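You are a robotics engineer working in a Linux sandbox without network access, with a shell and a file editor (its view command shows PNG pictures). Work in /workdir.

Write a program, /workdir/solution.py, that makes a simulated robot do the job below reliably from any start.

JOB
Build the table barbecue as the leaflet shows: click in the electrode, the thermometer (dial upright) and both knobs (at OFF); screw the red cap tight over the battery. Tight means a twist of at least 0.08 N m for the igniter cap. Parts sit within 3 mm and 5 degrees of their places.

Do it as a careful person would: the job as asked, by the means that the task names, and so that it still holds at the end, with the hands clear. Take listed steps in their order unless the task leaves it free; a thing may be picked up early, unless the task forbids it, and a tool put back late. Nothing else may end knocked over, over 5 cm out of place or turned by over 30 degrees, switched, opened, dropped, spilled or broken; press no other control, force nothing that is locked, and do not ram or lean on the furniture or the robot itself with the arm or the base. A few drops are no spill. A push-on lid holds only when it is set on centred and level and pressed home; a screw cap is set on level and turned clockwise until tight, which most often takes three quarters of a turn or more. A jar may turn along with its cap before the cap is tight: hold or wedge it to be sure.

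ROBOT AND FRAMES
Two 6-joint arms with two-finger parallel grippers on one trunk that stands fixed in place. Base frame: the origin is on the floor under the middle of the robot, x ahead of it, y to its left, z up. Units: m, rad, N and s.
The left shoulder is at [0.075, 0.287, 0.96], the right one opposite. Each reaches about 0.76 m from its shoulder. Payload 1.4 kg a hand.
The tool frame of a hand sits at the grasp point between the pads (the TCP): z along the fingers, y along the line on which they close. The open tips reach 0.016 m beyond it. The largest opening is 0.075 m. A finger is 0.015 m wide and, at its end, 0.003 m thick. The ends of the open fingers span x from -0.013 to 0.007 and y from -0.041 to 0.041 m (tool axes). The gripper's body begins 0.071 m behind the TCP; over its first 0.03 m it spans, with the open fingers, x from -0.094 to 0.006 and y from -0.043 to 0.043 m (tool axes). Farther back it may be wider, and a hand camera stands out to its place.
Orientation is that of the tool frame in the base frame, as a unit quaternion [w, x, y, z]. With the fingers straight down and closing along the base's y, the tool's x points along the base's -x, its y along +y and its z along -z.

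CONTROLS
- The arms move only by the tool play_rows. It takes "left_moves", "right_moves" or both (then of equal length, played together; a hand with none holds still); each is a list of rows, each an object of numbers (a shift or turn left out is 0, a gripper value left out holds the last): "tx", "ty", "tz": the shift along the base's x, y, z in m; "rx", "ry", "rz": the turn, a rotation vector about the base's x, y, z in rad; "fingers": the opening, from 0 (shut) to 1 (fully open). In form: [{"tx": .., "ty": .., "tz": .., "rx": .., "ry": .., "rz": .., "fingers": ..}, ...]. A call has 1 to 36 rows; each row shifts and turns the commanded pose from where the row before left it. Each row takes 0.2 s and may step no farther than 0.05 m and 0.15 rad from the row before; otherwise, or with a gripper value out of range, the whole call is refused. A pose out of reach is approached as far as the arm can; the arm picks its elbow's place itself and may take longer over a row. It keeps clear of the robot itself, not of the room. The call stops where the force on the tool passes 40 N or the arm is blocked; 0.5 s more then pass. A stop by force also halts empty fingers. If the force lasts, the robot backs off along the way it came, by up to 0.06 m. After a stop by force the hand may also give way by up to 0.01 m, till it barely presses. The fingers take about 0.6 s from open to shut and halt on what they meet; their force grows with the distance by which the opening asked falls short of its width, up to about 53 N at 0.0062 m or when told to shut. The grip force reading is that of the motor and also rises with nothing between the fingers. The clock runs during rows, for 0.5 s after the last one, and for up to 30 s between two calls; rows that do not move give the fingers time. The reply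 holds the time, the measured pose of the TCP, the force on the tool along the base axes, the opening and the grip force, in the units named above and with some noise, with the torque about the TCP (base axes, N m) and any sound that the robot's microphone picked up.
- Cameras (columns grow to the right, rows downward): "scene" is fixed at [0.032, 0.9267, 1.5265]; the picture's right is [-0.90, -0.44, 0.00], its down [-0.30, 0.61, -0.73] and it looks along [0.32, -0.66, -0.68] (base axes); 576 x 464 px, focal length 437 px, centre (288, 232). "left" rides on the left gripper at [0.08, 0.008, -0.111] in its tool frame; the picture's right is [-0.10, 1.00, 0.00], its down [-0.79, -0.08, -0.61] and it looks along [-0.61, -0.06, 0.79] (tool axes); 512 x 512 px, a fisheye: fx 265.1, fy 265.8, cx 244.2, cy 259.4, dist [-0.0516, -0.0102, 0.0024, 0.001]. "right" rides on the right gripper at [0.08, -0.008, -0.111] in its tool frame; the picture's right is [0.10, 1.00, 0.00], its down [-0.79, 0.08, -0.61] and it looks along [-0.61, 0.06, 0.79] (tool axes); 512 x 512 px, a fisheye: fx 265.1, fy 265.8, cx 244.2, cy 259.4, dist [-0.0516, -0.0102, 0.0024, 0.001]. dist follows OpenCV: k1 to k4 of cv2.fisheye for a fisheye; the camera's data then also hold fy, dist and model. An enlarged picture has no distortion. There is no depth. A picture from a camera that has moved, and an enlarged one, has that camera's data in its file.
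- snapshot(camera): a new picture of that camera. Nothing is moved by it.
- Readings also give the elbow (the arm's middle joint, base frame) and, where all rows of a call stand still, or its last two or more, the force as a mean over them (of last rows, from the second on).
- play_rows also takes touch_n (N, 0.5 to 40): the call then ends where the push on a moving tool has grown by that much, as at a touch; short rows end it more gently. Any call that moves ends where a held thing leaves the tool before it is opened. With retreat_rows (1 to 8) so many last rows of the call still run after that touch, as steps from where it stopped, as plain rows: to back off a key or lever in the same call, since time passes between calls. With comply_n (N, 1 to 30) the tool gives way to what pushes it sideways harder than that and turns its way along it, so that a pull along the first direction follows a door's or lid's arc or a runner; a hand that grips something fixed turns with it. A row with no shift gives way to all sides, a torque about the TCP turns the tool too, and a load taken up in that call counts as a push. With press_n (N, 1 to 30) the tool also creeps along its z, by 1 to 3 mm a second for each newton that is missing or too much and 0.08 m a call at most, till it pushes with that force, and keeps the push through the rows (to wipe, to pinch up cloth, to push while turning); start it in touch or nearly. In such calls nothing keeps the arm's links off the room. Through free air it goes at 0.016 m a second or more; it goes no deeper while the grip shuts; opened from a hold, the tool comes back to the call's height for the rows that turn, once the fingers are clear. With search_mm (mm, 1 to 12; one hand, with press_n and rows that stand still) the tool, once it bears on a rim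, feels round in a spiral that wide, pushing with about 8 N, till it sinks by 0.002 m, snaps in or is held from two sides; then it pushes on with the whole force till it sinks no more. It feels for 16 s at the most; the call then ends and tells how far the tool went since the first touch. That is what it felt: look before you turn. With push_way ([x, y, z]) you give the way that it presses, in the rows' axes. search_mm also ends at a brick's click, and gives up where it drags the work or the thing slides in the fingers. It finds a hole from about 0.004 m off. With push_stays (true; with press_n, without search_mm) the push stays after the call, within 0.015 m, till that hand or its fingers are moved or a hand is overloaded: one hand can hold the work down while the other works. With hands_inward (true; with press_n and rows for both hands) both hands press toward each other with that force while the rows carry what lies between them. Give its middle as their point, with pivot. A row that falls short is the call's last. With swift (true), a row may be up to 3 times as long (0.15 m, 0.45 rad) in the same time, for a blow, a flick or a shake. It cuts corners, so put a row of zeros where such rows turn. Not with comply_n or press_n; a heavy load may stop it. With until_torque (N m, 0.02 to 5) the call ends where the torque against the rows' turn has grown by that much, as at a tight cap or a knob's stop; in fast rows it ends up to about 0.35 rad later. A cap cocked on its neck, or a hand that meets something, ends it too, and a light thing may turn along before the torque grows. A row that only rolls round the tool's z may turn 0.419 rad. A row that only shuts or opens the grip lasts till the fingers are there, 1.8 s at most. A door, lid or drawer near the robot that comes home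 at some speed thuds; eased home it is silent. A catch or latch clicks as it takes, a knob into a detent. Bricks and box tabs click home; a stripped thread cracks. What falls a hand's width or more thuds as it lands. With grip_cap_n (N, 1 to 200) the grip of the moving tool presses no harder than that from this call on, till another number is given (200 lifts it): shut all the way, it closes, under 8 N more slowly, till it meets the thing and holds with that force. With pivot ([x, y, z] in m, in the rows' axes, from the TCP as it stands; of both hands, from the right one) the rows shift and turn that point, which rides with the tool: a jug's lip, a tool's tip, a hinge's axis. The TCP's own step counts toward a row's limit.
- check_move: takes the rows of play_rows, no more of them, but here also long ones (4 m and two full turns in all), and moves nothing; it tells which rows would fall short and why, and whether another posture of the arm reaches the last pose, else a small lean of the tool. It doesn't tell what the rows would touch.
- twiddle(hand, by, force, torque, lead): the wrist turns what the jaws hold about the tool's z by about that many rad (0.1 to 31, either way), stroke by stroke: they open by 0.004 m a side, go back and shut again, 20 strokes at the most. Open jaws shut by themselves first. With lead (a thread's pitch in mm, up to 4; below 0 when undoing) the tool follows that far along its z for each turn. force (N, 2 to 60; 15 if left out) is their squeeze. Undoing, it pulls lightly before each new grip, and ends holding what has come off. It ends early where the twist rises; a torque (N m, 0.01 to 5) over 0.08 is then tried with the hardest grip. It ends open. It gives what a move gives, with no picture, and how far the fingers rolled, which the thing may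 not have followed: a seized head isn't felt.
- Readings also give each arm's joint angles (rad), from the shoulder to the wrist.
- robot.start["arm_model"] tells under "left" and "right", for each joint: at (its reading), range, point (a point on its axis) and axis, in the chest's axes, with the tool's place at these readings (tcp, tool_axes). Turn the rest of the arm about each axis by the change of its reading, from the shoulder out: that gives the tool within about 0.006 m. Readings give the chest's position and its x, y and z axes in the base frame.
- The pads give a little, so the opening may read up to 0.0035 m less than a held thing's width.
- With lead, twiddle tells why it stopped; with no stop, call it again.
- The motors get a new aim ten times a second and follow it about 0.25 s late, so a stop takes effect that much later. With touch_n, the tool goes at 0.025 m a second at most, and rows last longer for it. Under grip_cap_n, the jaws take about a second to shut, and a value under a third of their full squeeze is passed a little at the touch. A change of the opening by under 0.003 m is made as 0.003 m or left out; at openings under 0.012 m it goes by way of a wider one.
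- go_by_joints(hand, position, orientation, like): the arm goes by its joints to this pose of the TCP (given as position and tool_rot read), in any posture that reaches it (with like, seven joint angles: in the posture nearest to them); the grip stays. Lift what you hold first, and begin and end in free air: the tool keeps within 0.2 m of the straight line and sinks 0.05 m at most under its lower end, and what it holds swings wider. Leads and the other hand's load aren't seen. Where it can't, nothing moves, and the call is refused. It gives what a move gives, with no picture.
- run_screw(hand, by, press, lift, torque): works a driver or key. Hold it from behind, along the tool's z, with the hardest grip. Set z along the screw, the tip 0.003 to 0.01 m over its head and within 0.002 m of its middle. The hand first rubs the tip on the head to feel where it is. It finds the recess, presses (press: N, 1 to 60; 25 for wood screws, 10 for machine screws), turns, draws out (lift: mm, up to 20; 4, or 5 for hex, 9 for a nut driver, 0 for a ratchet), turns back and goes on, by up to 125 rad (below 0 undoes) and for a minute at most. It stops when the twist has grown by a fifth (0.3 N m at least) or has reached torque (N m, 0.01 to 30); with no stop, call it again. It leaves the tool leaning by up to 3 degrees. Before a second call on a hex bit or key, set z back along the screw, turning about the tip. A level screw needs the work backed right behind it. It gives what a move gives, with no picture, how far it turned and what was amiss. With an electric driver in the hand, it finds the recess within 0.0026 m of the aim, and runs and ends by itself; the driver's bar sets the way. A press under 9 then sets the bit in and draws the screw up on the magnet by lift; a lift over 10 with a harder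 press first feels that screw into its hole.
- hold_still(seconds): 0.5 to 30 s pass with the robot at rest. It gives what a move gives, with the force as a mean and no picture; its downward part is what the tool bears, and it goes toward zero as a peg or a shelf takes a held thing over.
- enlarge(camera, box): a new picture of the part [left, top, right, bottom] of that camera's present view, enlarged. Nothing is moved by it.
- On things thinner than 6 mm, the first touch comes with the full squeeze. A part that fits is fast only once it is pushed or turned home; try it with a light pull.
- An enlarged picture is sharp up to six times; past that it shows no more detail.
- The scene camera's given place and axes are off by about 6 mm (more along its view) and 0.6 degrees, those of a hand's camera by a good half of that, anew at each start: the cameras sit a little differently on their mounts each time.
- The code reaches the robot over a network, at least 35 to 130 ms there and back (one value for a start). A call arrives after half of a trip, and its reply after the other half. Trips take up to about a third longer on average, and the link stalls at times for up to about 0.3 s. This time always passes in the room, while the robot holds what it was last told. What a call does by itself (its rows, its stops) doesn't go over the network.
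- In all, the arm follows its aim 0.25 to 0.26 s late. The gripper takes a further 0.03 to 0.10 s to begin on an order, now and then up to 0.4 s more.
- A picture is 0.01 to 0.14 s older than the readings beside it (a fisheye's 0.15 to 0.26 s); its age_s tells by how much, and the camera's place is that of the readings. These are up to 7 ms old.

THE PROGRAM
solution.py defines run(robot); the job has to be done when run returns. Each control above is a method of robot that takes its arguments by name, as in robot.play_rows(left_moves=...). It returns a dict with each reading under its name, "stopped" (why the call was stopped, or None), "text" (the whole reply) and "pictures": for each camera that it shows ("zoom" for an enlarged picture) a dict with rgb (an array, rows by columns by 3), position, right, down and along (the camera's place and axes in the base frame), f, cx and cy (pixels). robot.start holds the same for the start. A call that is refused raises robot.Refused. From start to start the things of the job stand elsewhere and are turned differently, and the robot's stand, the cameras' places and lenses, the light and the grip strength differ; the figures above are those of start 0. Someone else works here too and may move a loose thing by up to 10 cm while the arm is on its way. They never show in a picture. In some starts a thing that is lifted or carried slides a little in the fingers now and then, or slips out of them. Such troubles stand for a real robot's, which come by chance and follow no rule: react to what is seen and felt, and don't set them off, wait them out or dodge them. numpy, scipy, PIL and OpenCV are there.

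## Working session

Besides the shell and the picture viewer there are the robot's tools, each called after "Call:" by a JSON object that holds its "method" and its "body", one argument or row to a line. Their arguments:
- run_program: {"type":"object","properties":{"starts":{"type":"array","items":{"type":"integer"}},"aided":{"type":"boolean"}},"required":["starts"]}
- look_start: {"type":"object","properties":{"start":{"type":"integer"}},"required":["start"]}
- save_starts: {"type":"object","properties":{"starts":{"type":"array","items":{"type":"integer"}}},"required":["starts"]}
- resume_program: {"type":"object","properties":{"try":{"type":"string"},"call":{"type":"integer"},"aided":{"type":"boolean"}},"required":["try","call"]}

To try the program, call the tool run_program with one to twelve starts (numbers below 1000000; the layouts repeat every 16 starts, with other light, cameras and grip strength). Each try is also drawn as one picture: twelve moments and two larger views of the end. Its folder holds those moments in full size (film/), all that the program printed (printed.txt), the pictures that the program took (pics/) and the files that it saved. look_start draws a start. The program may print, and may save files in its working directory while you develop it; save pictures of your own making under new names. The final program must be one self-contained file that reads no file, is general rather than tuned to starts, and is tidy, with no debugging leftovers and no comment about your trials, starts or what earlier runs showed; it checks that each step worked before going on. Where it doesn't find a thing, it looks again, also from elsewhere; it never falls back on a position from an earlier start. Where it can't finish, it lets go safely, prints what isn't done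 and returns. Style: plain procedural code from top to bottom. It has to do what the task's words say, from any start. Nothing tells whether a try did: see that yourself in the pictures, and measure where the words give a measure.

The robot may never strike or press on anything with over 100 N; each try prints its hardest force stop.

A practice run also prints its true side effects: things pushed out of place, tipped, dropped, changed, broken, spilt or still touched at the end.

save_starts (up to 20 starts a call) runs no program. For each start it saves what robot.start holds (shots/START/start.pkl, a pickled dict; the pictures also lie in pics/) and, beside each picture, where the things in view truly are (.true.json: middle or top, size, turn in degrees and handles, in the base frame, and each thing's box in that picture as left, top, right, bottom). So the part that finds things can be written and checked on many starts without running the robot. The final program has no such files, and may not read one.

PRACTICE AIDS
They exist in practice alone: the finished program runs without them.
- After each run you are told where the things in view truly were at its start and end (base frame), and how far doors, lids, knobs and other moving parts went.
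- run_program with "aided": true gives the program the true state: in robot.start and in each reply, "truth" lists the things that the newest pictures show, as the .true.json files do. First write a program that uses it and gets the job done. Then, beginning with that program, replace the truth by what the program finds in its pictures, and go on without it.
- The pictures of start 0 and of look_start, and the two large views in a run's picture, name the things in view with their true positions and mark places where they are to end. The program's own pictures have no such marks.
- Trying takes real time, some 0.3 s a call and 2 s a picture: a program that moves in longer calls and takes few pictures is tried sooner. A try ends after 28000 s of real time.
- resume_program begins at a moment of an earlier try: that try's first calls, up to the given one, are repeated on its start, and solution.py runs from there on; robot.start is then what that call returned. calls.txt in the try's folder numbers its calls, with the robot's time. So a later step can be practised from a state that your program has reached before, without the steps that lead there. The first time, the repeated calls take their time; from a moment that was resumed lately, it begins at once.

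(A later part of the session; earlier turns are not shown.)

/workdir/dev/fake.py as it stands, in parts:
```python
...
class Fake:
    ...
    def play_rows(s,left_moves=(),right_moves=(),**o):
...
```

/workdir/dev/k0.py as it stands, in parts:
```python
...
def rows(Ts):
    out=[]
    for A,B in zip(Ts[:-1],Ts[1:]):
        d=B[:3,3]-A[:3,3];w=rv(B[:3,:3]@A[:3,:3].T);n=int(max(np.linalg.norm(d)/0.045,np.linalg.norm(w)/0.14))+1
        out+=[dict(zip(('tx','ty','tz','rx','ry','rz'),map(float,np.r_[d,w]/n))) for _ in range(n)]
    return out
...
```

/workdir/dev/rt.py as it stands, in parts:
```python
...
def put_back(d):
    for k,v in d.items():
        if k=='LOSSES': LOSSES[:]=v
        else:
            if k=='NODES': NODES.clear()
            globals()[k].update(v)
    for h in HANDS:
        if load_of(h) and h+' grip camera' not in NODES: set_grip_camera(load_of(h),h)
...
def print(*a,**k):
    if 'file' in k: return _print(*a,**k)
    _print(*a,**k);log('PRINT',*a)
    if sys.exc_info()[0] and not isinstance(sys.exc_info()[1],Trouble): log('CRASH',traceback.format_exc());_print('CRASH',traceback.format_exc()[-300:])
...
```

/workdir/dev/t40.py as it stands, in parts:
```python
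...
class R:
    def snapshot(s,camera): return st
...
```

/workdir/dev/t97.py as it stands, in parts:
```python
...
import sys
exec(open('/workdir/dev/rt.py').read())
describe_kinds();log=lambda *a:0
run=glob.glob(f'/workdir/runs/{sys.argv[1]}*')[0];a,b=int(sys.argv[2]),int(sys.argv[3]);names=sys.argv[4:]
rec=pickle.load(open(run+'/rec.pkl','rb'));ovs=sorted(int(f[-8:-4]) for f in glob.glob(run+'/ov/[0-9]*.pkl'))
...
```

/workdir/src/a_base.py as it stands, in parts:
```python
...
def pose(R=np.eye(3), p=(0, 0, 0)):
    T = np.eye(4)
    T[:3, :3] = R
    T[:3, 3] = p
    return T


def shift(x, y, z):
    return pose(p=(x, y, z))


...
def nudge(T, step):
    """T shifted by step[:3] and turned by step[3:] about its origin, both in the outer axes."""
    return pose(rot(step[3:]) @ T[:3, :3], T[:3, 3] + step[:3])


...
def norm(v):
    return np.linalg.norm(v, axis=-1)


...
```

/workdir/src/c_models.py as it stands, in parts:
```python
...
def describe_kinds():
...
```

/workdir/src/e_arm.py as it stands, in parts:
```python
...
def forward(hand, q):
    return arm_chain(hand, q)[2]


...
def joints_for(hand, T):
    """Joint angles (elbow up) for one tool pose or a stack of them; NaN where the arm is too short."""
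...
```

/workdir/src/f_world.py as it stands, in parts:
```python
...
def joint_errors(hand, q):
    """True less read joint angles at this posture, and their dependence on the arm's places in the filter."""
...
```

```bash
cd /workdir && cat > dev/t98.py <<'E'
import pickle,glob,numpy as np,sys
np.set_printoptions(precision=1,suppress=True,linewidth=170)
out=[]
for run in sorted(glob.glob('/workdir/runs/05[123]*')):
    rec=pickle.load(open(run+'/rec.pkl','rb'));prev=None
    for c,n,k,r in rec:
        if n!='play_rows': continue
        h='left' if 'left_moves' in k else 'right';rows=k[h+'_moves']
        if prev and len(rows)>=8 and rows[-3:]==[{}]*3 and 'press_n' not in k and r.get(h+'_mean force'):
            s=np.array([[x.get(a,0) for a in('tx','ty','tz')] for x in rows]);d=np.array(r[h+'_position'])-prev[h+'_position']-s.sum(0)
            out.append((np.linalg.norm(np.array(r[h+'_mean force'])-r[h+'_force']),run[-11:],c,h,len(rows),d*1000,np.array(r[h+'_mean force']),np.array(r[h+'_force']),np.degrees(prev[h+'_joint angles'][3]).round(),np.degrees(r[h+'_joint angles'][3]).round(),s[-4]*1000))
        prev=r
out.sort(key=lambda o:-o[0]);print(len(out),np.percentile([o[0] for o in out],[50,90,99]))
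for o in out[:14]: print('%.1f'%o[0],*o[1:])
print([i for i,o in enumerate(out) if o[2]==538 and '83' in o[1]])
out.sort(key=lambda o:-np.linalg.norm(o[5]));print(np.percentile([np.linalg.norm(o[5]) for o in out],[50,90,99]))
for o in out[:10]: print('%.1f'%o[0],*o[1:])
print([(i,o[5]) for i,o in enumerate(out) if o[2]==538 and '83' in o[1]])
E
python dev/t98.py
```

```text
735 [1.  1.9 3.7]
5.5 053_start96 1015 right 13 [ 1.2  0.5 -0.5] [2.5 2.7 0.5] [-1.5 -0.7 -0.9] 57.0 53.0 [-11.2 -20.3   9.5]
5.2 052_start80 1443 right 10 [-3.2 -1.6 -0.7] [-1.2 -1.9 -0.4] [1.6 1.6 2.3] 68.0 51.0 [-1.9 17.1  9.5]
5.1 053_start83 538 right 15 [-0.5 -4.5  2.2] [ 0.8 -1.3  4.9] [-1.3 -1.7  0.3] 33.0 121.0 [-21.6  -5.9  -7. ]
4.4 051_start72 549 right 11 [-4.7 -1.  -2.2] [-1.8 -1.2  0.4] [ 1.9  1.1 -0.2] 59.0 59.0 [ 23.4 -18.8 -15.9]
4.4 052_start81 17 left 18 [ 2.6 -0.2 -0. ] [-0.9 -0.  -0.4] [ 3.1 -0.6  1.4] 53.0 46.0 [ 1.8 -2.4  0.2]
3.9 051_start72 713 left 18 [-1.9  0.5  2.1] [-1.7  0.5 -5.8] [ 1.8 -0.7 -4.5] 111.0 51.0 [  0.5 -17.3  -0.9]
3.8 053_start96 943 right 28 [-2.8  3.1  4.3] [-1.3 -3.5 -0.7] [-0.8  0.2 -0.4] 39.0 49.0 [-8.2  4.1 -0. ]
3.8 053_start83 1503 left 23 [-3.3 -2.3  1.4] [ 0.3 -0.3 -0.2] [3.6 0.7 1.4] 62.0 32.0 [3.8 8.8 3.4]
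3.6 052_start80 801 right 8 [-3.6 -3.4  0.8] [ 0.1 -0.3 -0.6] [2.9 1.2 1.1] 57.0 50.0 [ 20.5 -17.2   5.1]
3.6 053_start96 124 left 9 [-0.4  0.4 -1.3] [-1.8  0.8 -0.3] [ 1.5 -0.3  0.5] 60.0 55.0 [ 3.4 -1.6  0.2]
3.5 052_start81 50 right 9 [-2.6  2.2 -2.3] [ 0.5  0.2 -0.5] [-2.3 -2.  -0.7] 54.0 46.0 [-17.5 -18.5   8.9]
3.5 052_start81 628 left 15 [-3.2  1.   3.1] [ 2.  -0.1 -0.6] [-1.   0.4 -2.3] 43.0 83.0 [-7.4 15.2 -0. ]
3.5 053_start83 1326 left 11 [-2.6  1.9 -3.5] [ 2.   1.6 -0.1] [3.7 4.4 1.2] 47.0 49.0 [-15.3  27.5   4.5]
3.3 051_start70 81 right 14 [ 3.2 -4.3  1.2] [-1.9 -1.6 -0.3] [-0.5  0.8  1.6] 103.0 54.0 [-6.7 21.2 -0.6]
[2]
[3.8 6.1 8.7]
0.6 051_start70 627 left 8 [-10.7  -1.3   6.3] [ 3.3 -0.3 -0. ] [3.8 0.  0. ] 63.0 65.0 [-0.3 -5.7  4. ]
1.3 053_start83 897 left 20 [-6.2  7.5  6.7] [-4.6  0.6 -6.1] [-3.4  0.5 -5.6] 103.0 72.0 [  1.  -16.6  -1.2]
1.4 051_start71 1121 left 19 [-6.2  8.2 -2.1] [ 2.1 -0.3 -4.5] [ 0.7 -0.3 -4.7] 98.0 110.0 [-2.4 -7.2 -0.2]
0.7 052_start73 1185 left 20 [-7.9  5.9 -3.4] [ 2.7 -0.5 -3.8] [ 3.1 -0.3 -4.3] 105.0 116.0 [ -5.5 -20.4  -1.4]
0.8 053_start83 479 left 22 [-0.5 -0.9  9.7] [-0.5  0.1 -0.2] [-1.   0.6 -0.5] 81.0 83.0 [-1.1  8.3 -6.4]
1.1 053_start83 666 left 12 [ 6.8 -4.4 -4.7] [ 1.4 -0.9 -0.4] [ 0.4 -0.7 -0.7] 57.0 67.0 [-7.5 -4.7 -0.3]
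0.9 051_start60 949 right 12 [-1.   2.8  8.8] [-0.3 -0.3  0.4] [0.5 0.1 0.3] 56.0 61.0 [-9.8  0.5 -6.4]
2.0 052_start79 1092 left 12 [-8.4  0.2 -2.4] [-0.2 -0.2 -3.9] [-1.7  1.2 -3.6] 90.0 105.0 [ -4.4 -17.3  -9.9]
0.9 053_start83 52 right 8 [ 8.5 -1.3 -1.5] [2.7 1.  0.7] [ 2.9  1.4 -0.1] 49.0 68.0 [-11.9  -7.7   2.9]
1.1 053_start82 69 right 13 [ 1.9 -7.1 -4.1] [ 1.4 -1.4 -0.4] [ 2.3 -1.  -0.1] 95.0 113.0 [-13.   -5.9   1.6]
[(187, array([-0.5, -4.5,  2.2]))]
```

```bash
cd /workdir && cp solution.py bak/solution_harness.py && cat > solution.py <<'E'
import pickle,numpy as np
np.set_printoptions(precision=1,suppress=True,linewidth=170)
def run(robot):
    rec=pickle.load(open('/workdir/runs/053_start83/rec.pkl','rb'));rows=[k for c,n,k,r in rec if c==538][0]['right_moves']
    def show(r): print(r['time_s'],np.array(r['right_position'])*1000,np.degrees(r['right_joint angles']),r['right_force'],r.get('right_mean force'),r['stopped'])
    def look():
        t=robot.snapshot(camera='right').get('truth',[]);print([(x['name'][:6],x['centre']) for x in t if x['name'][:4] in('ther','knob','flam','heat','tent') or 'tent' in x['name']])
    show(robot.play_rows(right_moves=[{}]))
    show(robot.play_rows(right_moves=rows));look()
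    for i in range(4): show(robot.play_rows(right_moves=[{}]));look()
E
```

```text
(no output)
```

Call:
{"method": "resume_program", "body": {
  "try": "053_start83",
  "call": 537,
  "aided": true
}}

```text
start 83: the program ran to its end; ended at 864 s after 11 calls; force stops 0; side effects: tg tent2 is still touched; picture: runs/054_start83/film.png
truly, at the start (base frame, m): barbecue firebox middle [0.529, 0.202, 0.799], turned -89.0 degrees; foil grease cup middle [0.343, 0.078, 0.751], turned 11.0 degrees; burner tube middle [0.441, -0.034, 0.751], turned -2.0 degrees; burner tube middle [0.67, -0.231, 0.751], turned 73.0 degrees; flame tent middle [0.606, 0.016, 0.751], turned -88.0 degrees; flame tent middle [0.607, -0.059, 0.751], turned -85.0 degrees; flame tent middle [0.616, -0.144, 0.751], turned -82.0 degrees; half grate middle [0.432, 0.599, 0.747], turned -174.0 degrees; half grate middle [0.387, 0.426, 0.747], turned -90.0 degrees; igniter battery middle [0.375, -0.003, 0.765], turned -64.0 degrees; barbecue hood middle [0.666, 0.551, 0.793], turned -178.0 degrees; spark electrode middle [0.498, 0.028, 0.746], turned -156.0 degrees; burner knob middle [0.363, -0.129, 0.752], turned -72.0 degrees; burner knob middle [0.376, -0.227, 0.752], turned 101.0 degrees; igniter cap middle [0.546, -0.21, 0.752], turned 86.0 degrees; hood thermometer middle [0.428, -0.147, 0.763], turned 93.0 degrees
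truly, at the end (base frame, m): barbecue firebox middle [0.529, 0.202, 0.799], turned -89.0 degrees; foil grease cup middle [0.56, 0.203, 0.781], turned 91.0 degrees; burner tube middle [0.561, 0.123, 0.793], turned -89.0 degrees; flame tent middle [0.606, 0.016, 0.751], turned -88.0 degrees; flame tent middle [0.56, 0.202, 0.823], turned -89.0 degrees; flame tent middle [0.377, -0.073, 0.789], turned -91.0 degrees; half grate middle [0.432, 0.599, 0.747], turned -174.0 degrees; half grate middle [0.387, 0.426, 0.747], turned -90.0 degrees; igniter battery middle [0.375, -0.003, 0.765], turned -64.0 degrees; barbecue hood middle [0.666, 0.551, 0.793], turned -178.0 degrees; spark electrode middle [0.559, 0.255, 0.795], turned 175.0 degrees; burner knob middle [0.353, -0.123, 0.752], turned -70.0 degrees; burner knob middle [0.376, -0.227, 0.752], turned 101.0 degrees; igniter cap middle [0.546, -0.21, 0.752], turned 86.0 degrees; hood thermometer middle [0.427, -0.148, 0.763], turned 97.0 degrees; parts block middle [0.464, -0.18, 0.754], turned -79.0 degrees
857.1 [ 605.5 -149.9  900.5] [15.4 59.9  0.  34.2 59.3 92.3  8.4] [1.1, 0.7, -1.5] [1.09, 0.65, -1.09] None
860.7 [362.9 -88.  785.8] [ 39.2  26.6   0.  120.   14.4 108.7  38.2] [-1.6, -1.0, -0.3] [0.81, -0.9, 4.18] None
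[('flame ', [0.606, 0.016, 0.751]), ('flame ', [0.56, 0.202, 0.823]), ('flame ', [0.364, -0.086, 0.779])]
861.5 [364.1 -86.5 786.8] [ 39.3  26.6   0.  119.7  14.5 108.6  38.2] [-1.2, -1.6, 0.0] [-1.64, -1.61, 0.08] None
[('flame ', [0.606, 0.016, 0.751]), ('flame ', [0.56, 0.202, 0.823]), ('flame ', [0.377, -0.074, 0.789])]
862.3 [364.1 -86.5 786.8] [ 39.3  26.7   0.  119.7  14.5 108.6  38.2] [-1.3, -1.7, 0.2] [-1.19, -1.53, -0.1] None
[('flame ', [0.606, 0.016, 0.751]), ('flame ', [0.56, 0.202, 0.823]), ('flame ', [0.377, -0.073, 0.789])]
863.1 [364.1 -86.4 786.9] [ 39.3  26.7   0.  119.7  14.5 108.6  38.2] [-1.8, -2.0, 0.1] [-1.44, -1.94, -0.54] None
[('flame ', [0.606, 0.016, 0.751]), ('flame ', [0.56, 0.202, 0.823]), ('flame ', [0.377, -0.073, 0.789])]
864.0 [364.2 -86.4 786.9] [ 39.3  26.7   0.  119.7  14.5 108.6  38.2] [-2.1, -0.9, -0.4] [-1.49, -1.58, -0.32] None
[('flame ', [0.606, 0.016, 0.751]), ('flame ', [0.56, 0.202, 0.823]), ('flame ', [0.377, -0.073, 0.789])]
```

```bash
cd /workdir && cat > solution.py <<'E'
import pickle,numpy as np
np.set_printoptions(precision=1,suppress=True,linewidth=170)
def run(robot):
    rec=pickle.load(open('/workdir/runs/053_start83/rec.pkl','rb'));rows=[k for c,n,k,r in rec if c==538][0]['right_moves']
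    def show(r): print(r['time_s'],np.array(r['right_position'])*1000,np.degrees(r['right_joint angles']),r['right_force'],r.get('right_mean force'),r['stopped'])
    def look():
        r=robot.snapshot(camera='right');t=r.get('truth',[]);p=r['pictures']['right'];print('  ',p['age_s'],np.array(p['position'])*1000,[x['centre'] for x in t if 'tent' in x['name'] and x['centre'][1]<0])
    show(robot.play_rows(right_moves=[{}]))
    show(robot.play_rows(right_moves=rows[:12]))
    for i in range(10): look()
    show(robot.play_rows(right_moves=[{}]))
    show(robot.play_rows(right_moves=[{a:-b for a,b in r.items()} for r in rows[:12][::-1]]+[{}]*3))
    show(robot.play_rows(right_moves=rows[:7]))
    for i in range(6): look()
    show(robot.play_rows(right_moves=[{}]))
E
```

```text
(no output)
```

Call:
{"method": "resume_program", "body": {
  "try": "053_start83",
  "call": 537,
  "aided": true
}}

```text
start 83: the program ran to its end; ended at 868 s after 22 calls; force stops 0; side effects: tg tent2 is still touched; picture: runs/055_start83/film.png
truly, at the start (base frame, m): barbecue firebox middle [0.529, 0.202, 0.799], turned -89.0 degrees; foil grease cup middle [0.343, 0.078, 0.751], turned 11.0 degrees; burner tube middle [0.441, -0.034, 0.751], turned -2.0 degrees; burner tube middle [0.67, -0.231, 0.751], turned 73.0 degrees; flame tent middle [0.606, 0.016, 0.751], turned -88.0 degrees; flame tent middle [0.607, -0.059, 0.751], turned -85.0 degrees; flame tent middle [0.616, -0.144, 0.751], turned -82.0 degrees; half grate middle [0.432, 0.599, 0.747], turned -174.0 degrees; half grate middle [0.387, 0.426, 0.747], turned -90.0 degrees; igniter battery middle [0.375, -0.003, 0.765], turned -64.0 degrees; barbecue hood middle [0.666, 0.551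, 0.793], turned -178.0 degrees; spark electrode middle [0.498, 0.028, 0.746], turned -156.0 degrees; burner knob middle [0.363, -0.129, 0.752], turned -72.0 degrees; burner knob middle [0.376, -0.227, 0.752], turned 101.0 degrees; igniter cap middle [0.546, -0.21, 0.752], turned 86.0 degrees; hood thermometer middle [0.428, -0.147, 0.763], turned 93.0 degrees
truly, at the end (base frame, m): barbecue firebox middle [0.529, 0.202, 0.799], turned -89.0 degrees; foil grease cup middle [0.56, 0.203, 0.781], turned 91.0 degrees; burner tube middle [0.561, 0.123, 0.793], turned -89.0 degrees; burner tube middle [0.558, 0.283, 0.793], turned -89.0 degrees; flame tent middle [0.606, 0.016, 0.751], turned -88.0 degrees; flame tent middle [0.56, 0.202, 0.823], turned -89.0 degrees; flame tent middle [0.484, -0.06, 0.831], turned -87.0 degrees; half grate middle [0.432, 0.599, 0.747], turned -174.0 degrees; half grate middle [0.387, 0.426, 0.747], turned -90.0 degrees; igniter battery middle [0.375, -0.003, 0.765], turned -64.0 degrees; barbecue hood middle [0.666, 0.551, 0.793], turned -178.0 degrees; spark electrode middle [0.559, 0.255, 0.795], turned 175.0 degrees; burner knob middle [0.353, -0.123, 0.752], turned -70.0 degrees; burner knob middle [0.376, -0.227, 0.752], turned 101.0 degrees; igniter cap middle [0.546, -0.21, 0.752], turned 86.0 degrees; hood thermometer middle [0.427, -0.148, 0.763], turned 97.0 degrees
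857.1 [ 605.3 -149.7  900.5] [15.4 59.9  0.  34.2 59.3 92.3  8.4] [1.3, 0.2, -0.8] [1.52, 0.19, -1.16] None
860.1 [380.1 -86.4 793.1] [ 39.1  26.6   0.  119.3  11.7 111.2  36.4] [1.3, -0.8, 6.6] None None
   0.24 [253.5 -86.9 847.9] [[0.362, -0.102, 0.773]]
   0.234 [251.2 -87.1 847.8] [[0.361, -0.101, 0.773]]
   0.217 [249.1 -87.5 848.1] [[0.36, -0.1, 0.772]]
   0.21 [247.  -87.2 848.6] [[0.359, -0.098, 0.773]]
   0.237 [245.5 -87.5 848.8] [[0.358, -0.097, 0.773]]
   0.23 [244.1 -87.9 849.2] [[0.358, -0.095, 0.773]]
   0.213 [243.3 -88.2 849.2] [[0.358, -0.094, 0.773]]
   0.24 [242.5 -87.8 849.7] [[0.359, -0.092, 0.774]]
   0.233 [242.3 -88.  849.7] [[0.36, -0.09, 0.775]]
   0.216 [242.2 -87.8 849.8] [[0.362, -0.088, 0.777]]
861.4 [364.  -86.6 787. ] [ 39.3  26.6   0.  119.7  14.5 108.6  38.2] [-1.6, -1.4, -0.4] [-1.48, -1.52, 0.0] None
865.0 [ 603.2 -154.9  902. ] [15.1 60.2  0.  32.9 61.1 92.8  8.4] [4.3, 0.5, 0.6] [1.94, 0.11, -0.46] None
866.9 [469.3 -73.5 829.1] [ 30.7  38.8   0.   87.8  32.5 101.8  27. ] [0.0, 0.1, -0.6] None None
   0.233 [351.4 -83.  897.2] [[0.451, -0.081, 0.799]]
   0.216 [351.6 -83.  896.3] [[0.452, -0.08, 0.8]]
   0.243 [351.6 -82.9 896.2] [[0.454, -0.079, 0.802]]
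   0.236 [351.6 -82.7 896.2] [[0.456, -0.078, 0.804]]
   0.229 [351.6 -82.7 896.1] [[0.458, -0.077, 0.805]]
   0.222 [351.6 -82.7 896. ] [[0.46, -0.076, 0.807]]
868.0 [470.9 -73.3 828.8] [ 30.7  38.8   0.   88.   31.9 102.1  27.4] [-1.6, -1.2, 0.2] [-2.2, -1.18, -0.3] None
```

```bash
cd /workdir && cat > solution.py <<'E'
import pickle,numpy as np
np.set_printoptions(precision=1,suppress=True,linewidth=170)
def run(robot):
    rec=pickle.load(open('/workdir/runs/053_start83/rec.pkl','rb'));rows=[k for c,n,k,r in rec if c==538][0]['right_moves']
    def show(r): print(r['time_s'],np.array(r['right_position'])*1000,np.degrees(r['right_joint angles']),r['right_force'],r['stopped'])
    def look(cams):
        o=[]
        for c in cams:
            r=robot.snapshot(camera=c);t=r.get('truth',[]);p=r['pictures'][c];o.append(f"{c[0]}{p['age_s']:.2f} {[[round(v*1000) for v in x['centre']] for x in t if 'tent' in x['name'] and x['centre'][1]<0.0]}")
        print('  ',*o)
    show(robot.play_rows(right_moves=[{}]))
    show(robot.play_rows(right_moves=rows[:7]));look(['left','right','scene']+['right']*16)
    show(robot.play_rows(right_moves=[{}]));look(['right'])
    show(robot.play_rows(right_moves=[{a:-b for a,b in r.items()} for r in rows[3:7][::-1]]));look(['right']*3)
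    show(robot.play_rows(right_moves=[{}]*3));look(['right'])
    show(robot.play_rows(right_moves=rows[3:7]));look(['right']*3)
    show(robot.play_rows(right_moves=[{}]*3));look(['right'])
E
```

```text
(no output)
```

Call:
{"method": "resume_program", "body": {
  "try": "053_start83",
  "call": 537,
  "aided": true
}}

```text
start 83: the program ran to its end; ended at 867 s after 35 calls; force stops 0; side effects: tg tent2 is still touched; picture: runs/056_start83/film.png
truly, at the start (base frame, m): barbecue firebox middle [0.529, 0.202, 0.799], turned -89.0 degrees; foil grease cup middle [0.343, 0.078, 0.751], turned 11.0 degrees; burner tube middle [0.441, -0.034, 0.751], turned -2.0 degrees; burner tube middle [0.67, -0.231, 0.751], turned 73.0 degrees; flame tent middle [0.606, 0.016, 0.751], turned -88.0 degrees; flame tent middle [0.607, -0.059, 0.751], turned -85.0 degrees; flame tent middle [0.616, -0.144, 0.751], turned -82.0 degrees; half grate middle [0.432, 0.599, 0.747], turned -174.0 degrees; half grate middle [0.387, 0.426, 0.747], turned -90.0 degrees; igniter battery middle [0.375, -0.003, 0.765], turned -64.0 degrees; barbecue hood middle [0.666, 0.551, 0.793], turned -178.0 degrees; spark electrode middle [0.498, 0.028, 0.746], turned -156.0 degrees; burner knob middle [0.363, -0.129, 0.752], turned -72.0 degrees; burner knob middle [0.376, -0.227, 0.752], turned 101.0 degrees; igniter cap middle [0.546, -0.21, 0.752], turned 86.0 degrees; hood thermometer middle [0.428, -0.147, 0.763], turned 93.0 degrees
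truly, at the end (base frame, m): barbecue firebox middle [0.529, 0.202, 0.799], turned -89.0 degrees; foil grease cup middle [0.56, 0.203, 0.781], turned 91.0 degrees; burner tube middle [0.561, 0.123, 0.793], turned -89.0 degrees; burner tube middle [0.558, 0.283, 0.793], turned -89.0 degrees; flame tent middle [0.606, 0.016, 0.751], turned -88.0 degrees; flame tent middle [0.56, 0.202, 0.823], turned -89.0 degrees; flame tent middle [0.476, -0.062, 0.821], turned -87.0 degrees; half grate middle [0.432, 0.599, 0.747], turned -174.0 degrees; half grate middle [0.387, 0.426, 0.747], turned -90.0 degrees; igniter battery middle [0.375, -0.003, 0.765], turned -64.0 degrees; barbecue hood middle [0.666, 0.551, 0.793], turned -178.0 degrees; spark electrode middle [0.559, 0.255, 0.795], turned 175.0 degrees; burner knob middle [0.363, -0.129, 0.752], turned -72.0 degrees; burner knob middle [0.376, -0.227, 0.752], turned 101.0 degrees; igniter cap middle [0.546, -0.21, 0.752], turned 86.0 degrees; hood thermometer middle [0.428, -0.147, 0.763], turned 93.0 degrees
857.1 [ 605.3 -149.7  900.5] [15.4 59.9  0.  34.2 59.3 92.3  8.4] [1.3, 0.2, -0.8] None
859.6 [466.  -74.8 824.1] [ 30.8  38.7   0.   89.   31.5 101.9  27.3] [-1.6, -0.5, -1.1] stopped in row 7 (right hand): the arm was blocked; the commanded pose is now the measured one
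   l0.21 [[447, -83, 794]] r0.23 [[448, -82, 795]] s0.09 [[450, -81, 797]] r0.23 [[452, -80, 798]] r0.23 [[454, -79, 800]] r0.22 [[456, -78, 802]] r0.23 [[457, -77, 803]] r0.22 [[459, -76, 805]] r0.21 [[461, -74, 806]] r0.23 [[462, -73, 808]] r0.22 [[464, -72, 810]] r0.24 [[466, -71, 811]] r0.22 [[467, -70, 813]] r0.24 [[469, -69, 814]] r0.23 [[470, -68, 816]] r0.22 [[472, -67, 817]] r0.21 [[474, -66, 819]] r0.24 [[476, -65, 821]] r0.22 [[477, -64, 823]]
861.4 [467.8 -73.9 825.6] [ 30.8  38.7   0.   88.8  31.5 101.9  27.3] [-1.0, -1.4, 0.4] None
   r0.24 [[480, -61, 826]]
862.8 [ 559.4 -101.   872.4] [22.7 49.6  0.  59.5 45.5 97.6 17.8] [-2.9, -1.7, -1.0] None
   r0.21 [[571, -93, 874]] r0.23 [[570, -93, 873]] r0.21 [[569, -93, 873]]
864.1 [ 554.6 -102.4  870.4] [22.6 49.7  0.  59.4 46.7 97.2 17.4] [-2.7, -2.2, -1.7] None
   r0.23 [[568, -93, 873]]
865.5 [459.9 -76.1 820.4] [ 30.7  39.2   0.   88.8  32.9 100.7  26. ] [2.2, 1.8, -0.8] None
   r0.24 [[473, -63, 819]] r0.22 [[474, -63, 820]] r0.21 [[475, -62, 820]]
866.9 [463.3 -74.7 821.3] [ 30.8  39.1   0.   88.9  32.  101.2  26.7] [2.9, 1.4, -0.7] None
   r0.23 [[476, -62, 821]]
```

```bash
cd /workdir && cp bak/solution_harness.py solution.py && cat src/f_world.py | sed -n 1,140p
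```

```text
# ---------------------------------------------------------------- what is believed: one Kalman filter over all frames
#
# Every node has a parent, a pose T in it and six places in the filter. An arm has eighteen: the zero error of each
# joint, the sag of three of them under the arm's weight, the present play in each, and the shift of its foot.

NODES = {}
BELIEF = {"cov": np.zeros((0, 0))}
ZERO_ERROR = np.array([0.5, 0.45, 0.6, 3.3, 1.7, 3.6]) * DEG
PLAY = np.array([0.07, 0.1, 0.12, 0.15, 0.15, 0.2]) * DEG
BACKLASH = np.array([0.07, 0.06, 0.01, 0.02, 0.03, 0.02]) * DEG
GIVE = np.array([0.25, 0.05, 0, 0.1, 0, 0]) * DEG


def new_places(sigmas):
    old = len(BELIEF["cov"])
    BELIEF["cov"] = np.pad(BELIEF["cov"], (0, len(sigmas)))
    BELIEF["cov"][old:, old:] = np.diag(np.square(sigmas))
    return np.arange(old, old + len(sigmas))


def doubt(across, height, tilt, turn):
    """The spread of a pose, from mm and degrees."""
    return np.diag([across * MM, across * MM, height * MM, tilt * DEG, tilt * DEG, turn * DEG])


def set_node(name, parent, T, spread, **facts):
    """Enters a node, or gives it a new pose that owes nothing to its past."""
    node = NODES.setdefault(name, {})
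    if "places" not in node:
        node["places"] = new_places(np.zeros(6))
    node.update(parent=parent, T=T, **facts)
    places = node["places"]
    BELIEF["cov"][places] = 0
    BELIEF["cov"][:, places] = 0
    loosen(name, spread)


def loosen(name, spread):
    places = NODES[name]["places"]
    BELIEF["cov"][np.ix_(places, places)] += spread @ spread.T


def note_pose(hand, read):
    """Enters the tool's pose as the motors tell it; what was learnt of the play in the joints fades as they move.

    A link trails its motor by the backlash, and gives a little to the torque on it."""
    arm = ARMS[hand]
    q = joints_for(hand, shift(*arm["errors"][FOOT]) @ read)
    if np.isnan(q).any():
        q = arm["encoders"]
    moved = abs(q - arm.get("q", q))
    kept = np.exp(-moved.max() / 0.25 - moved / 0.08)
    play = arm["places"][SLOP]
    arm["errors"][SLOP] *= kept
    BELIEF["cov"][play] *= kept[:, None]
    BELIEF["cov"][:, play] *= kept
    BELIEF["cov"][play, play] += PLAY ** 2 * (1 - kept ** 2)
    arm["flank"] = np.clip(arm["flank"] + (q - arm.get("q", q)) / (0.1 * DEG), -1, 1)
    arm["twists"] = np.r_[arm["force"], arm["torque"]] @ joint_motion(hand, q, read[:3, 3])
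    arm.update(q=q, lag=GIVE * arm["twists"] - BACKLASH * arm["flank"])


def note_readings(reply):
    for hand in HANDS:
        w, x, y, z = reply[hand + "_tool_rot"]
        ARMS[hand].update(read=pose(Rotation.from_quat([x, y, z, w]).as_matrix(), reply[hand + "_position"]),
                          encoders=np.delete(reply[hand + "_joint angles"], 2), gap=reply[hand + "_finger_gap"],
                          force=np.array(reply.get(hand + "_mean force", reply[hand + "_force"])),
                          torque=np.array(reply[hand + "_wrist_torque"]), squeeze=reply[hand + "_gripper_force"])
        note_pose(hand, ARMS[hand]["read"])


def joint_errors(hand, q):
    """True less read joint angles at this posture, and their dependence on the arm's places in the filter."""
    points, axes, T = arm_chain(hand, q)
    weights = np.array([points[2], points[3], carry(T, [-0.04, 0, -0.13])])
    levers = np.cross(weights[None] - points[1:4, None], -UP) @ axes[1]
    sag = (levers * np.triu(np.ones((3, 3)))) @ [12, 10, 10] - [5, 4, 0]
    share = np.hstack([np.eye(6), np.eye(6)[:, 1:4] * sag, np.eye(6), np.zeros((6, 3))])
    return share @ ARMS[hand]["errors"] + ARMS[hand]["lag"], share


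def true_joints(hand):
    return ARMS[hand]["q"] + joint_errors(hand, ARMS[hand]["q"])[0]


def lever(offset):
    """Carries a step over to a point that lies this far off."""
    L = np.eye(6)
    L[:3, 3:] = -skew(offset)
    return L


def both(R):
    return np.kron(np.eye(2), R)


def trace(name):
    """A node's pose in the base frame, and how it steps with each place of the filter."""
    J = np.zeros((6, len(BELIEF["cov"])))
    if name is None:
        return np.eye(4), J
    if name in ARMS:
        arm = ARMS[name]
        error, share = joint_errors(name, arm["q"])
        T = forward(name, arm["q"] + error)
        J[:, arm["places"]] = joint_motion(name, arm["q"] + error, T[:3, 3]) @ share
        J[:3, arm["places"][FOOT]] = np.eye(3)
        return T, J
    node = NODES[name]
    P, J = trace(node["parent"])
    T = P @ node["T"]
    J = lever(T[:3, 3] - P[:3, 3]) @ J
    J[:, node["places"]] += both(P[:3, :3])
    return T, J


def where(name):
    if name in NODES:
        return where(NODES[name]["parent"]) @ NODES[name]["T"]
    return np.eye(4) if name is None else forward(name, true_joints(name))


def relative(name, base):
    """The pose of a node in the base frame, and how it steps against another node."""
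    (T, J), (B, K) = trace(name), trace(base)
    return T, J - lever(T[:3, 3] - B[:3, 3]) @ K


def reparent(name, parent):
    node = NODES[name]
    T, H = relative(name, parent)
    back = inverse(where(parent))
    A = np.eye(len(BELIEF["cov"]))
    A[node["places"]] = both(back[:3, :3]) @ H
    BELIEF["cov"] = A @ BELIEF["cov"] @ A.T
    node.update(parent=parent, T=back @ T)


def root_of(cov):
```

```bash
cd /workdir && cat > dev/t99.py <<'E'
# slew-limited joint offsets that stand for the foot's shift: predicted stray of the true tool in each call
import sys
exec(open('/workdir/dev/rt.py').read())
describe_kinds();log=lambda *a:0
def offs(h,T):
    F=ARMS[h]['errors'][FOOT];q=joints_for(h,shift(*F)@T);q=q+joint_errors(h,np.nan_to_num(q))[0];S=forward(h,q);return q,joints_for(h,shift(*F)@S)
for run in sorted(glob.glob(f'/workdir/runs/{sys.argv[1]}*')):
    if not os.path.exists(run+'/rec.pkl') or not os.path.exists(run+'/st'): continue
    rec=pickle.load(open(run+'/rec.pkl','rb'));put_back(pickle.load(open(max(glob.glob(run+'/st/*.pkl'),key=os.path.getmtime),'rb')))
    prev=None;out=[];low={h:9 for h in HANDS};nan=0
    for c,n,k,r in rec:
        if n!='play_rows': continue
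        h='left' if 'left_moves' in k else 'right';rows=k[h+'_moves']
        if prev:
            w,x,y,z=prev[h+'_tool_rot'];T=pose(Rotation.from_quat([x,y,z,w]).as_matrix(),prev[h+'_position']);q,p=offs(h,T);d=p-q;worst=0;q30=q[2]
            if np.isnan(p).any(): nan+=1
            elif len(rows)>3:
                for row in rows+[{}]*1:
                    T=nudge(T,np.array([row.get(a,0) for a in('tx','ty','tz','rx','ry','rz')]));q,p=offs(h,T)
                    if np.isnan(p).any(): break
                    low[h]=min(low[h],p[2]);d=d+np.clip(p-q-d,-.02,.02);e=norm(forward(h,q+d)[:3,3]-forward(h,p)[:3,3]);worst=max(worst,e)
                out.append((worst/MM,e/MM,c,h[0],q30/DEG,q[2]/DEG))
        prev=r
    out.sort(reverse=True);print(run[14:],*[ARMS[h]['errors'][FOOT]/MM for h in HANDS],'min phys q3',[round(low[h]/DEG) for h in HANDS],'nan',nan,'n>5mm',sum(o[0]>5 for o in out),' '.join('%.0f/%.0f@%d%s(%.0f>%.0f)'%o for o in out[:4]))
E
python dev/t99.py 05[0-3]; python dev/t99.py 049
```

```text
050_start64 [-1.3 -3.5  0.5] [-28.1  -3.9   7.1] min phys q3 [35, 48] nan 0 n>5mm 3 20/2@854r(31>41) 10/0@838r(43>40) 7/0@798r(48>35) 5/0@817r(34>46)
050_start65 [14.1  2.1 -5. ] [2.1 0.6 0.6] min phys q3 [17, 42] nan 3 n>5mm 15 34/34@681l(101>37) 26/1@231l(37>47) 25/0@568l(36>61) 25/14@229l(77>37)
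050_start66 [ 0.9  2.9 -0.5] [-11.6  -9.6   3.7] min phys q3 [36, 41] nan 0 n>5mm 5 50/50@1292r(18>56) 27/12@1268r(28>54) 15/0@1280r(54>28) 13/0@1304r(54>33)
050_start67 [-13.2  -4.6  -2.1] [-35.3   1.8   9.1] min phys q3 [44, 55] nan 0 n>5mm 9 27/10@756r(65>36) 15/13@2r(103>84) 14/0@53r(69>43) 14/0@43r(62>47)
051_start60 [-2.5 -1.9 -1.7] [-19.8   4.1   2.7] min phys q3 [37, 56] nan 0 n>5mm 0 0/0@930r(111>54) 0/0@1305r(108>112) 0/0@1304r(111>108) 0/0@1302l(91>103)
051_start70 [ 6.9 -0.3 -0.3] [-21.1   1.    3. ] min phys q3 [33, 58] nan 0 n>5mm 1 6/3@11r(80>123) 4/0@87r(52>104) 1/1@10r(94>80) 0/0@78l(47>104)
051_start71 [-14.2   2.1   1. ] [-2.2  6.5 -0.7] min phys q3 [46, 42] nan 0 n>5mm 0 3/0@431l(42>129) 1/0@10r(93>80) 1/0@11r(80>124) 0/0@1220r(110>114)
051_start72 [2.1 3.3 1.2] [12.4 -3.9  1.7] min phys q3 [17, 37] nan 0 n>5mm 1 8/0@178r(49>63) 4/0@1171r(50>137) 2/2@1208l(38>22) 0/0@11r(119>115)
052_start73 [ 5.3  3.3 -3.3] [-8.7  5.6  0.9] min phys q3 [38, 51] nan 0 n>5mm 0 3/0@9r(79>123) 1/1@8r(92>79) 0/0@1206l(123>123) 0/0@45r(115>114)
052_start79 [ 1.5 -0.2  0.6] [ 9.  -1.3  0.7] min phys q3 [32, 33] nan 0 n>5mm 0 1/0@8r(78>122) 0/0@1195r(114>117) 0/0@1194r(117>114) 0/0@1192l(63>104)
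052_start80 [-2.1 -3.3 -0.4] [-27.8  -2.1   3.2] min phys q3 [28, 52] nan 0 n>5mm 5 8/5@11r(80>123) 8/0@59r(69>46) 6/0@90r(52>83) 6/0@1503r(49>81)
052_start81 [10.6 -1.4 -2.9] [ 3.9 -3.2  0.6] min phys q3 [21, 45] nan 0 n>5mm 5 17/0@336l(35>47) 10/0@613l(59>40) 10/0@334l(74>36) 8/0@617l(39>46)
053_start82 [ 1.3  4.6 -0.2] [-14.3  -6.    3.3] min phys q3 [39, 43] nan 0 n>5mm 0 4/0@581r(74>43) 0/0@1443r(111>114) 0/0@1442r(114>111) 0/0@1440l(61>105)
053_start83 [-12.7  -1.9   0.5] [-33.1   3.9   8.1] min phys q3 [45, 54] nan 0 n>5mm 6 49/0@538r(33>119) 21/0@1348l(34>114) 10/0@54r(67>44) 8/0@290r(60>40)
053_start84 [ 5.3  0.3 -3.3] [-7.7  3.6  3.4] min phys q3 [29, 45] nan 0 n>5mm 0 3/0@355r(36>77) 0/0@363r(49>104) 0/0@1576r(111>114) 0/0@1575r(114>110)
053_start96 [-1.1 -3.5  0.4] [-29.   -3.6   1.6] min phys q3 [35, 49] nan 0 n>5mm 0 2/0@943r(39>51) 2/0@927r(40>42) 0/0@928r(43>45) 0/0@1449r(108>111)
049_start57 [5.1 5.1 0.1] [-6.7  6.6 -3.5] min phys q3 [34, 55] nan 0 n>5mm 0 2/0@41l(43>105) 2/0@38l(84>43) 0/0@1196l(119>117) 0/0@1249r(109>113)
049_start61 [-3.7  8.7  2.2] [-10.2   6.3   0.7] min phys q3 [36, 42] nan 0 n>5mm 0 1/0@885l(40>60) 1/0@362l(40>58) 0/0@1558r(109>113) 0/0@1557r(113>109)
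049_start62 [ 3.3  3.2 -0.3] [-8.5  0.  -0. ] min phys q3 [33, 48] nan 0 n>5mm 0 0/0@1115r(110>114) 0/0@1114r(113>110) 0/0@1112l(70>105) 0/0@1109l(76>70)
049_start63 [ 2.8  1.5 -0.8] [ 9.7  2.3 -1.5] min phys q3 [36, 34] nan 0 n>5mm 3 11/0@1222r(42>87) 7/0@1191r(59>44) 6/0@171r(43>106) 3/0@1311r(59>43)
```

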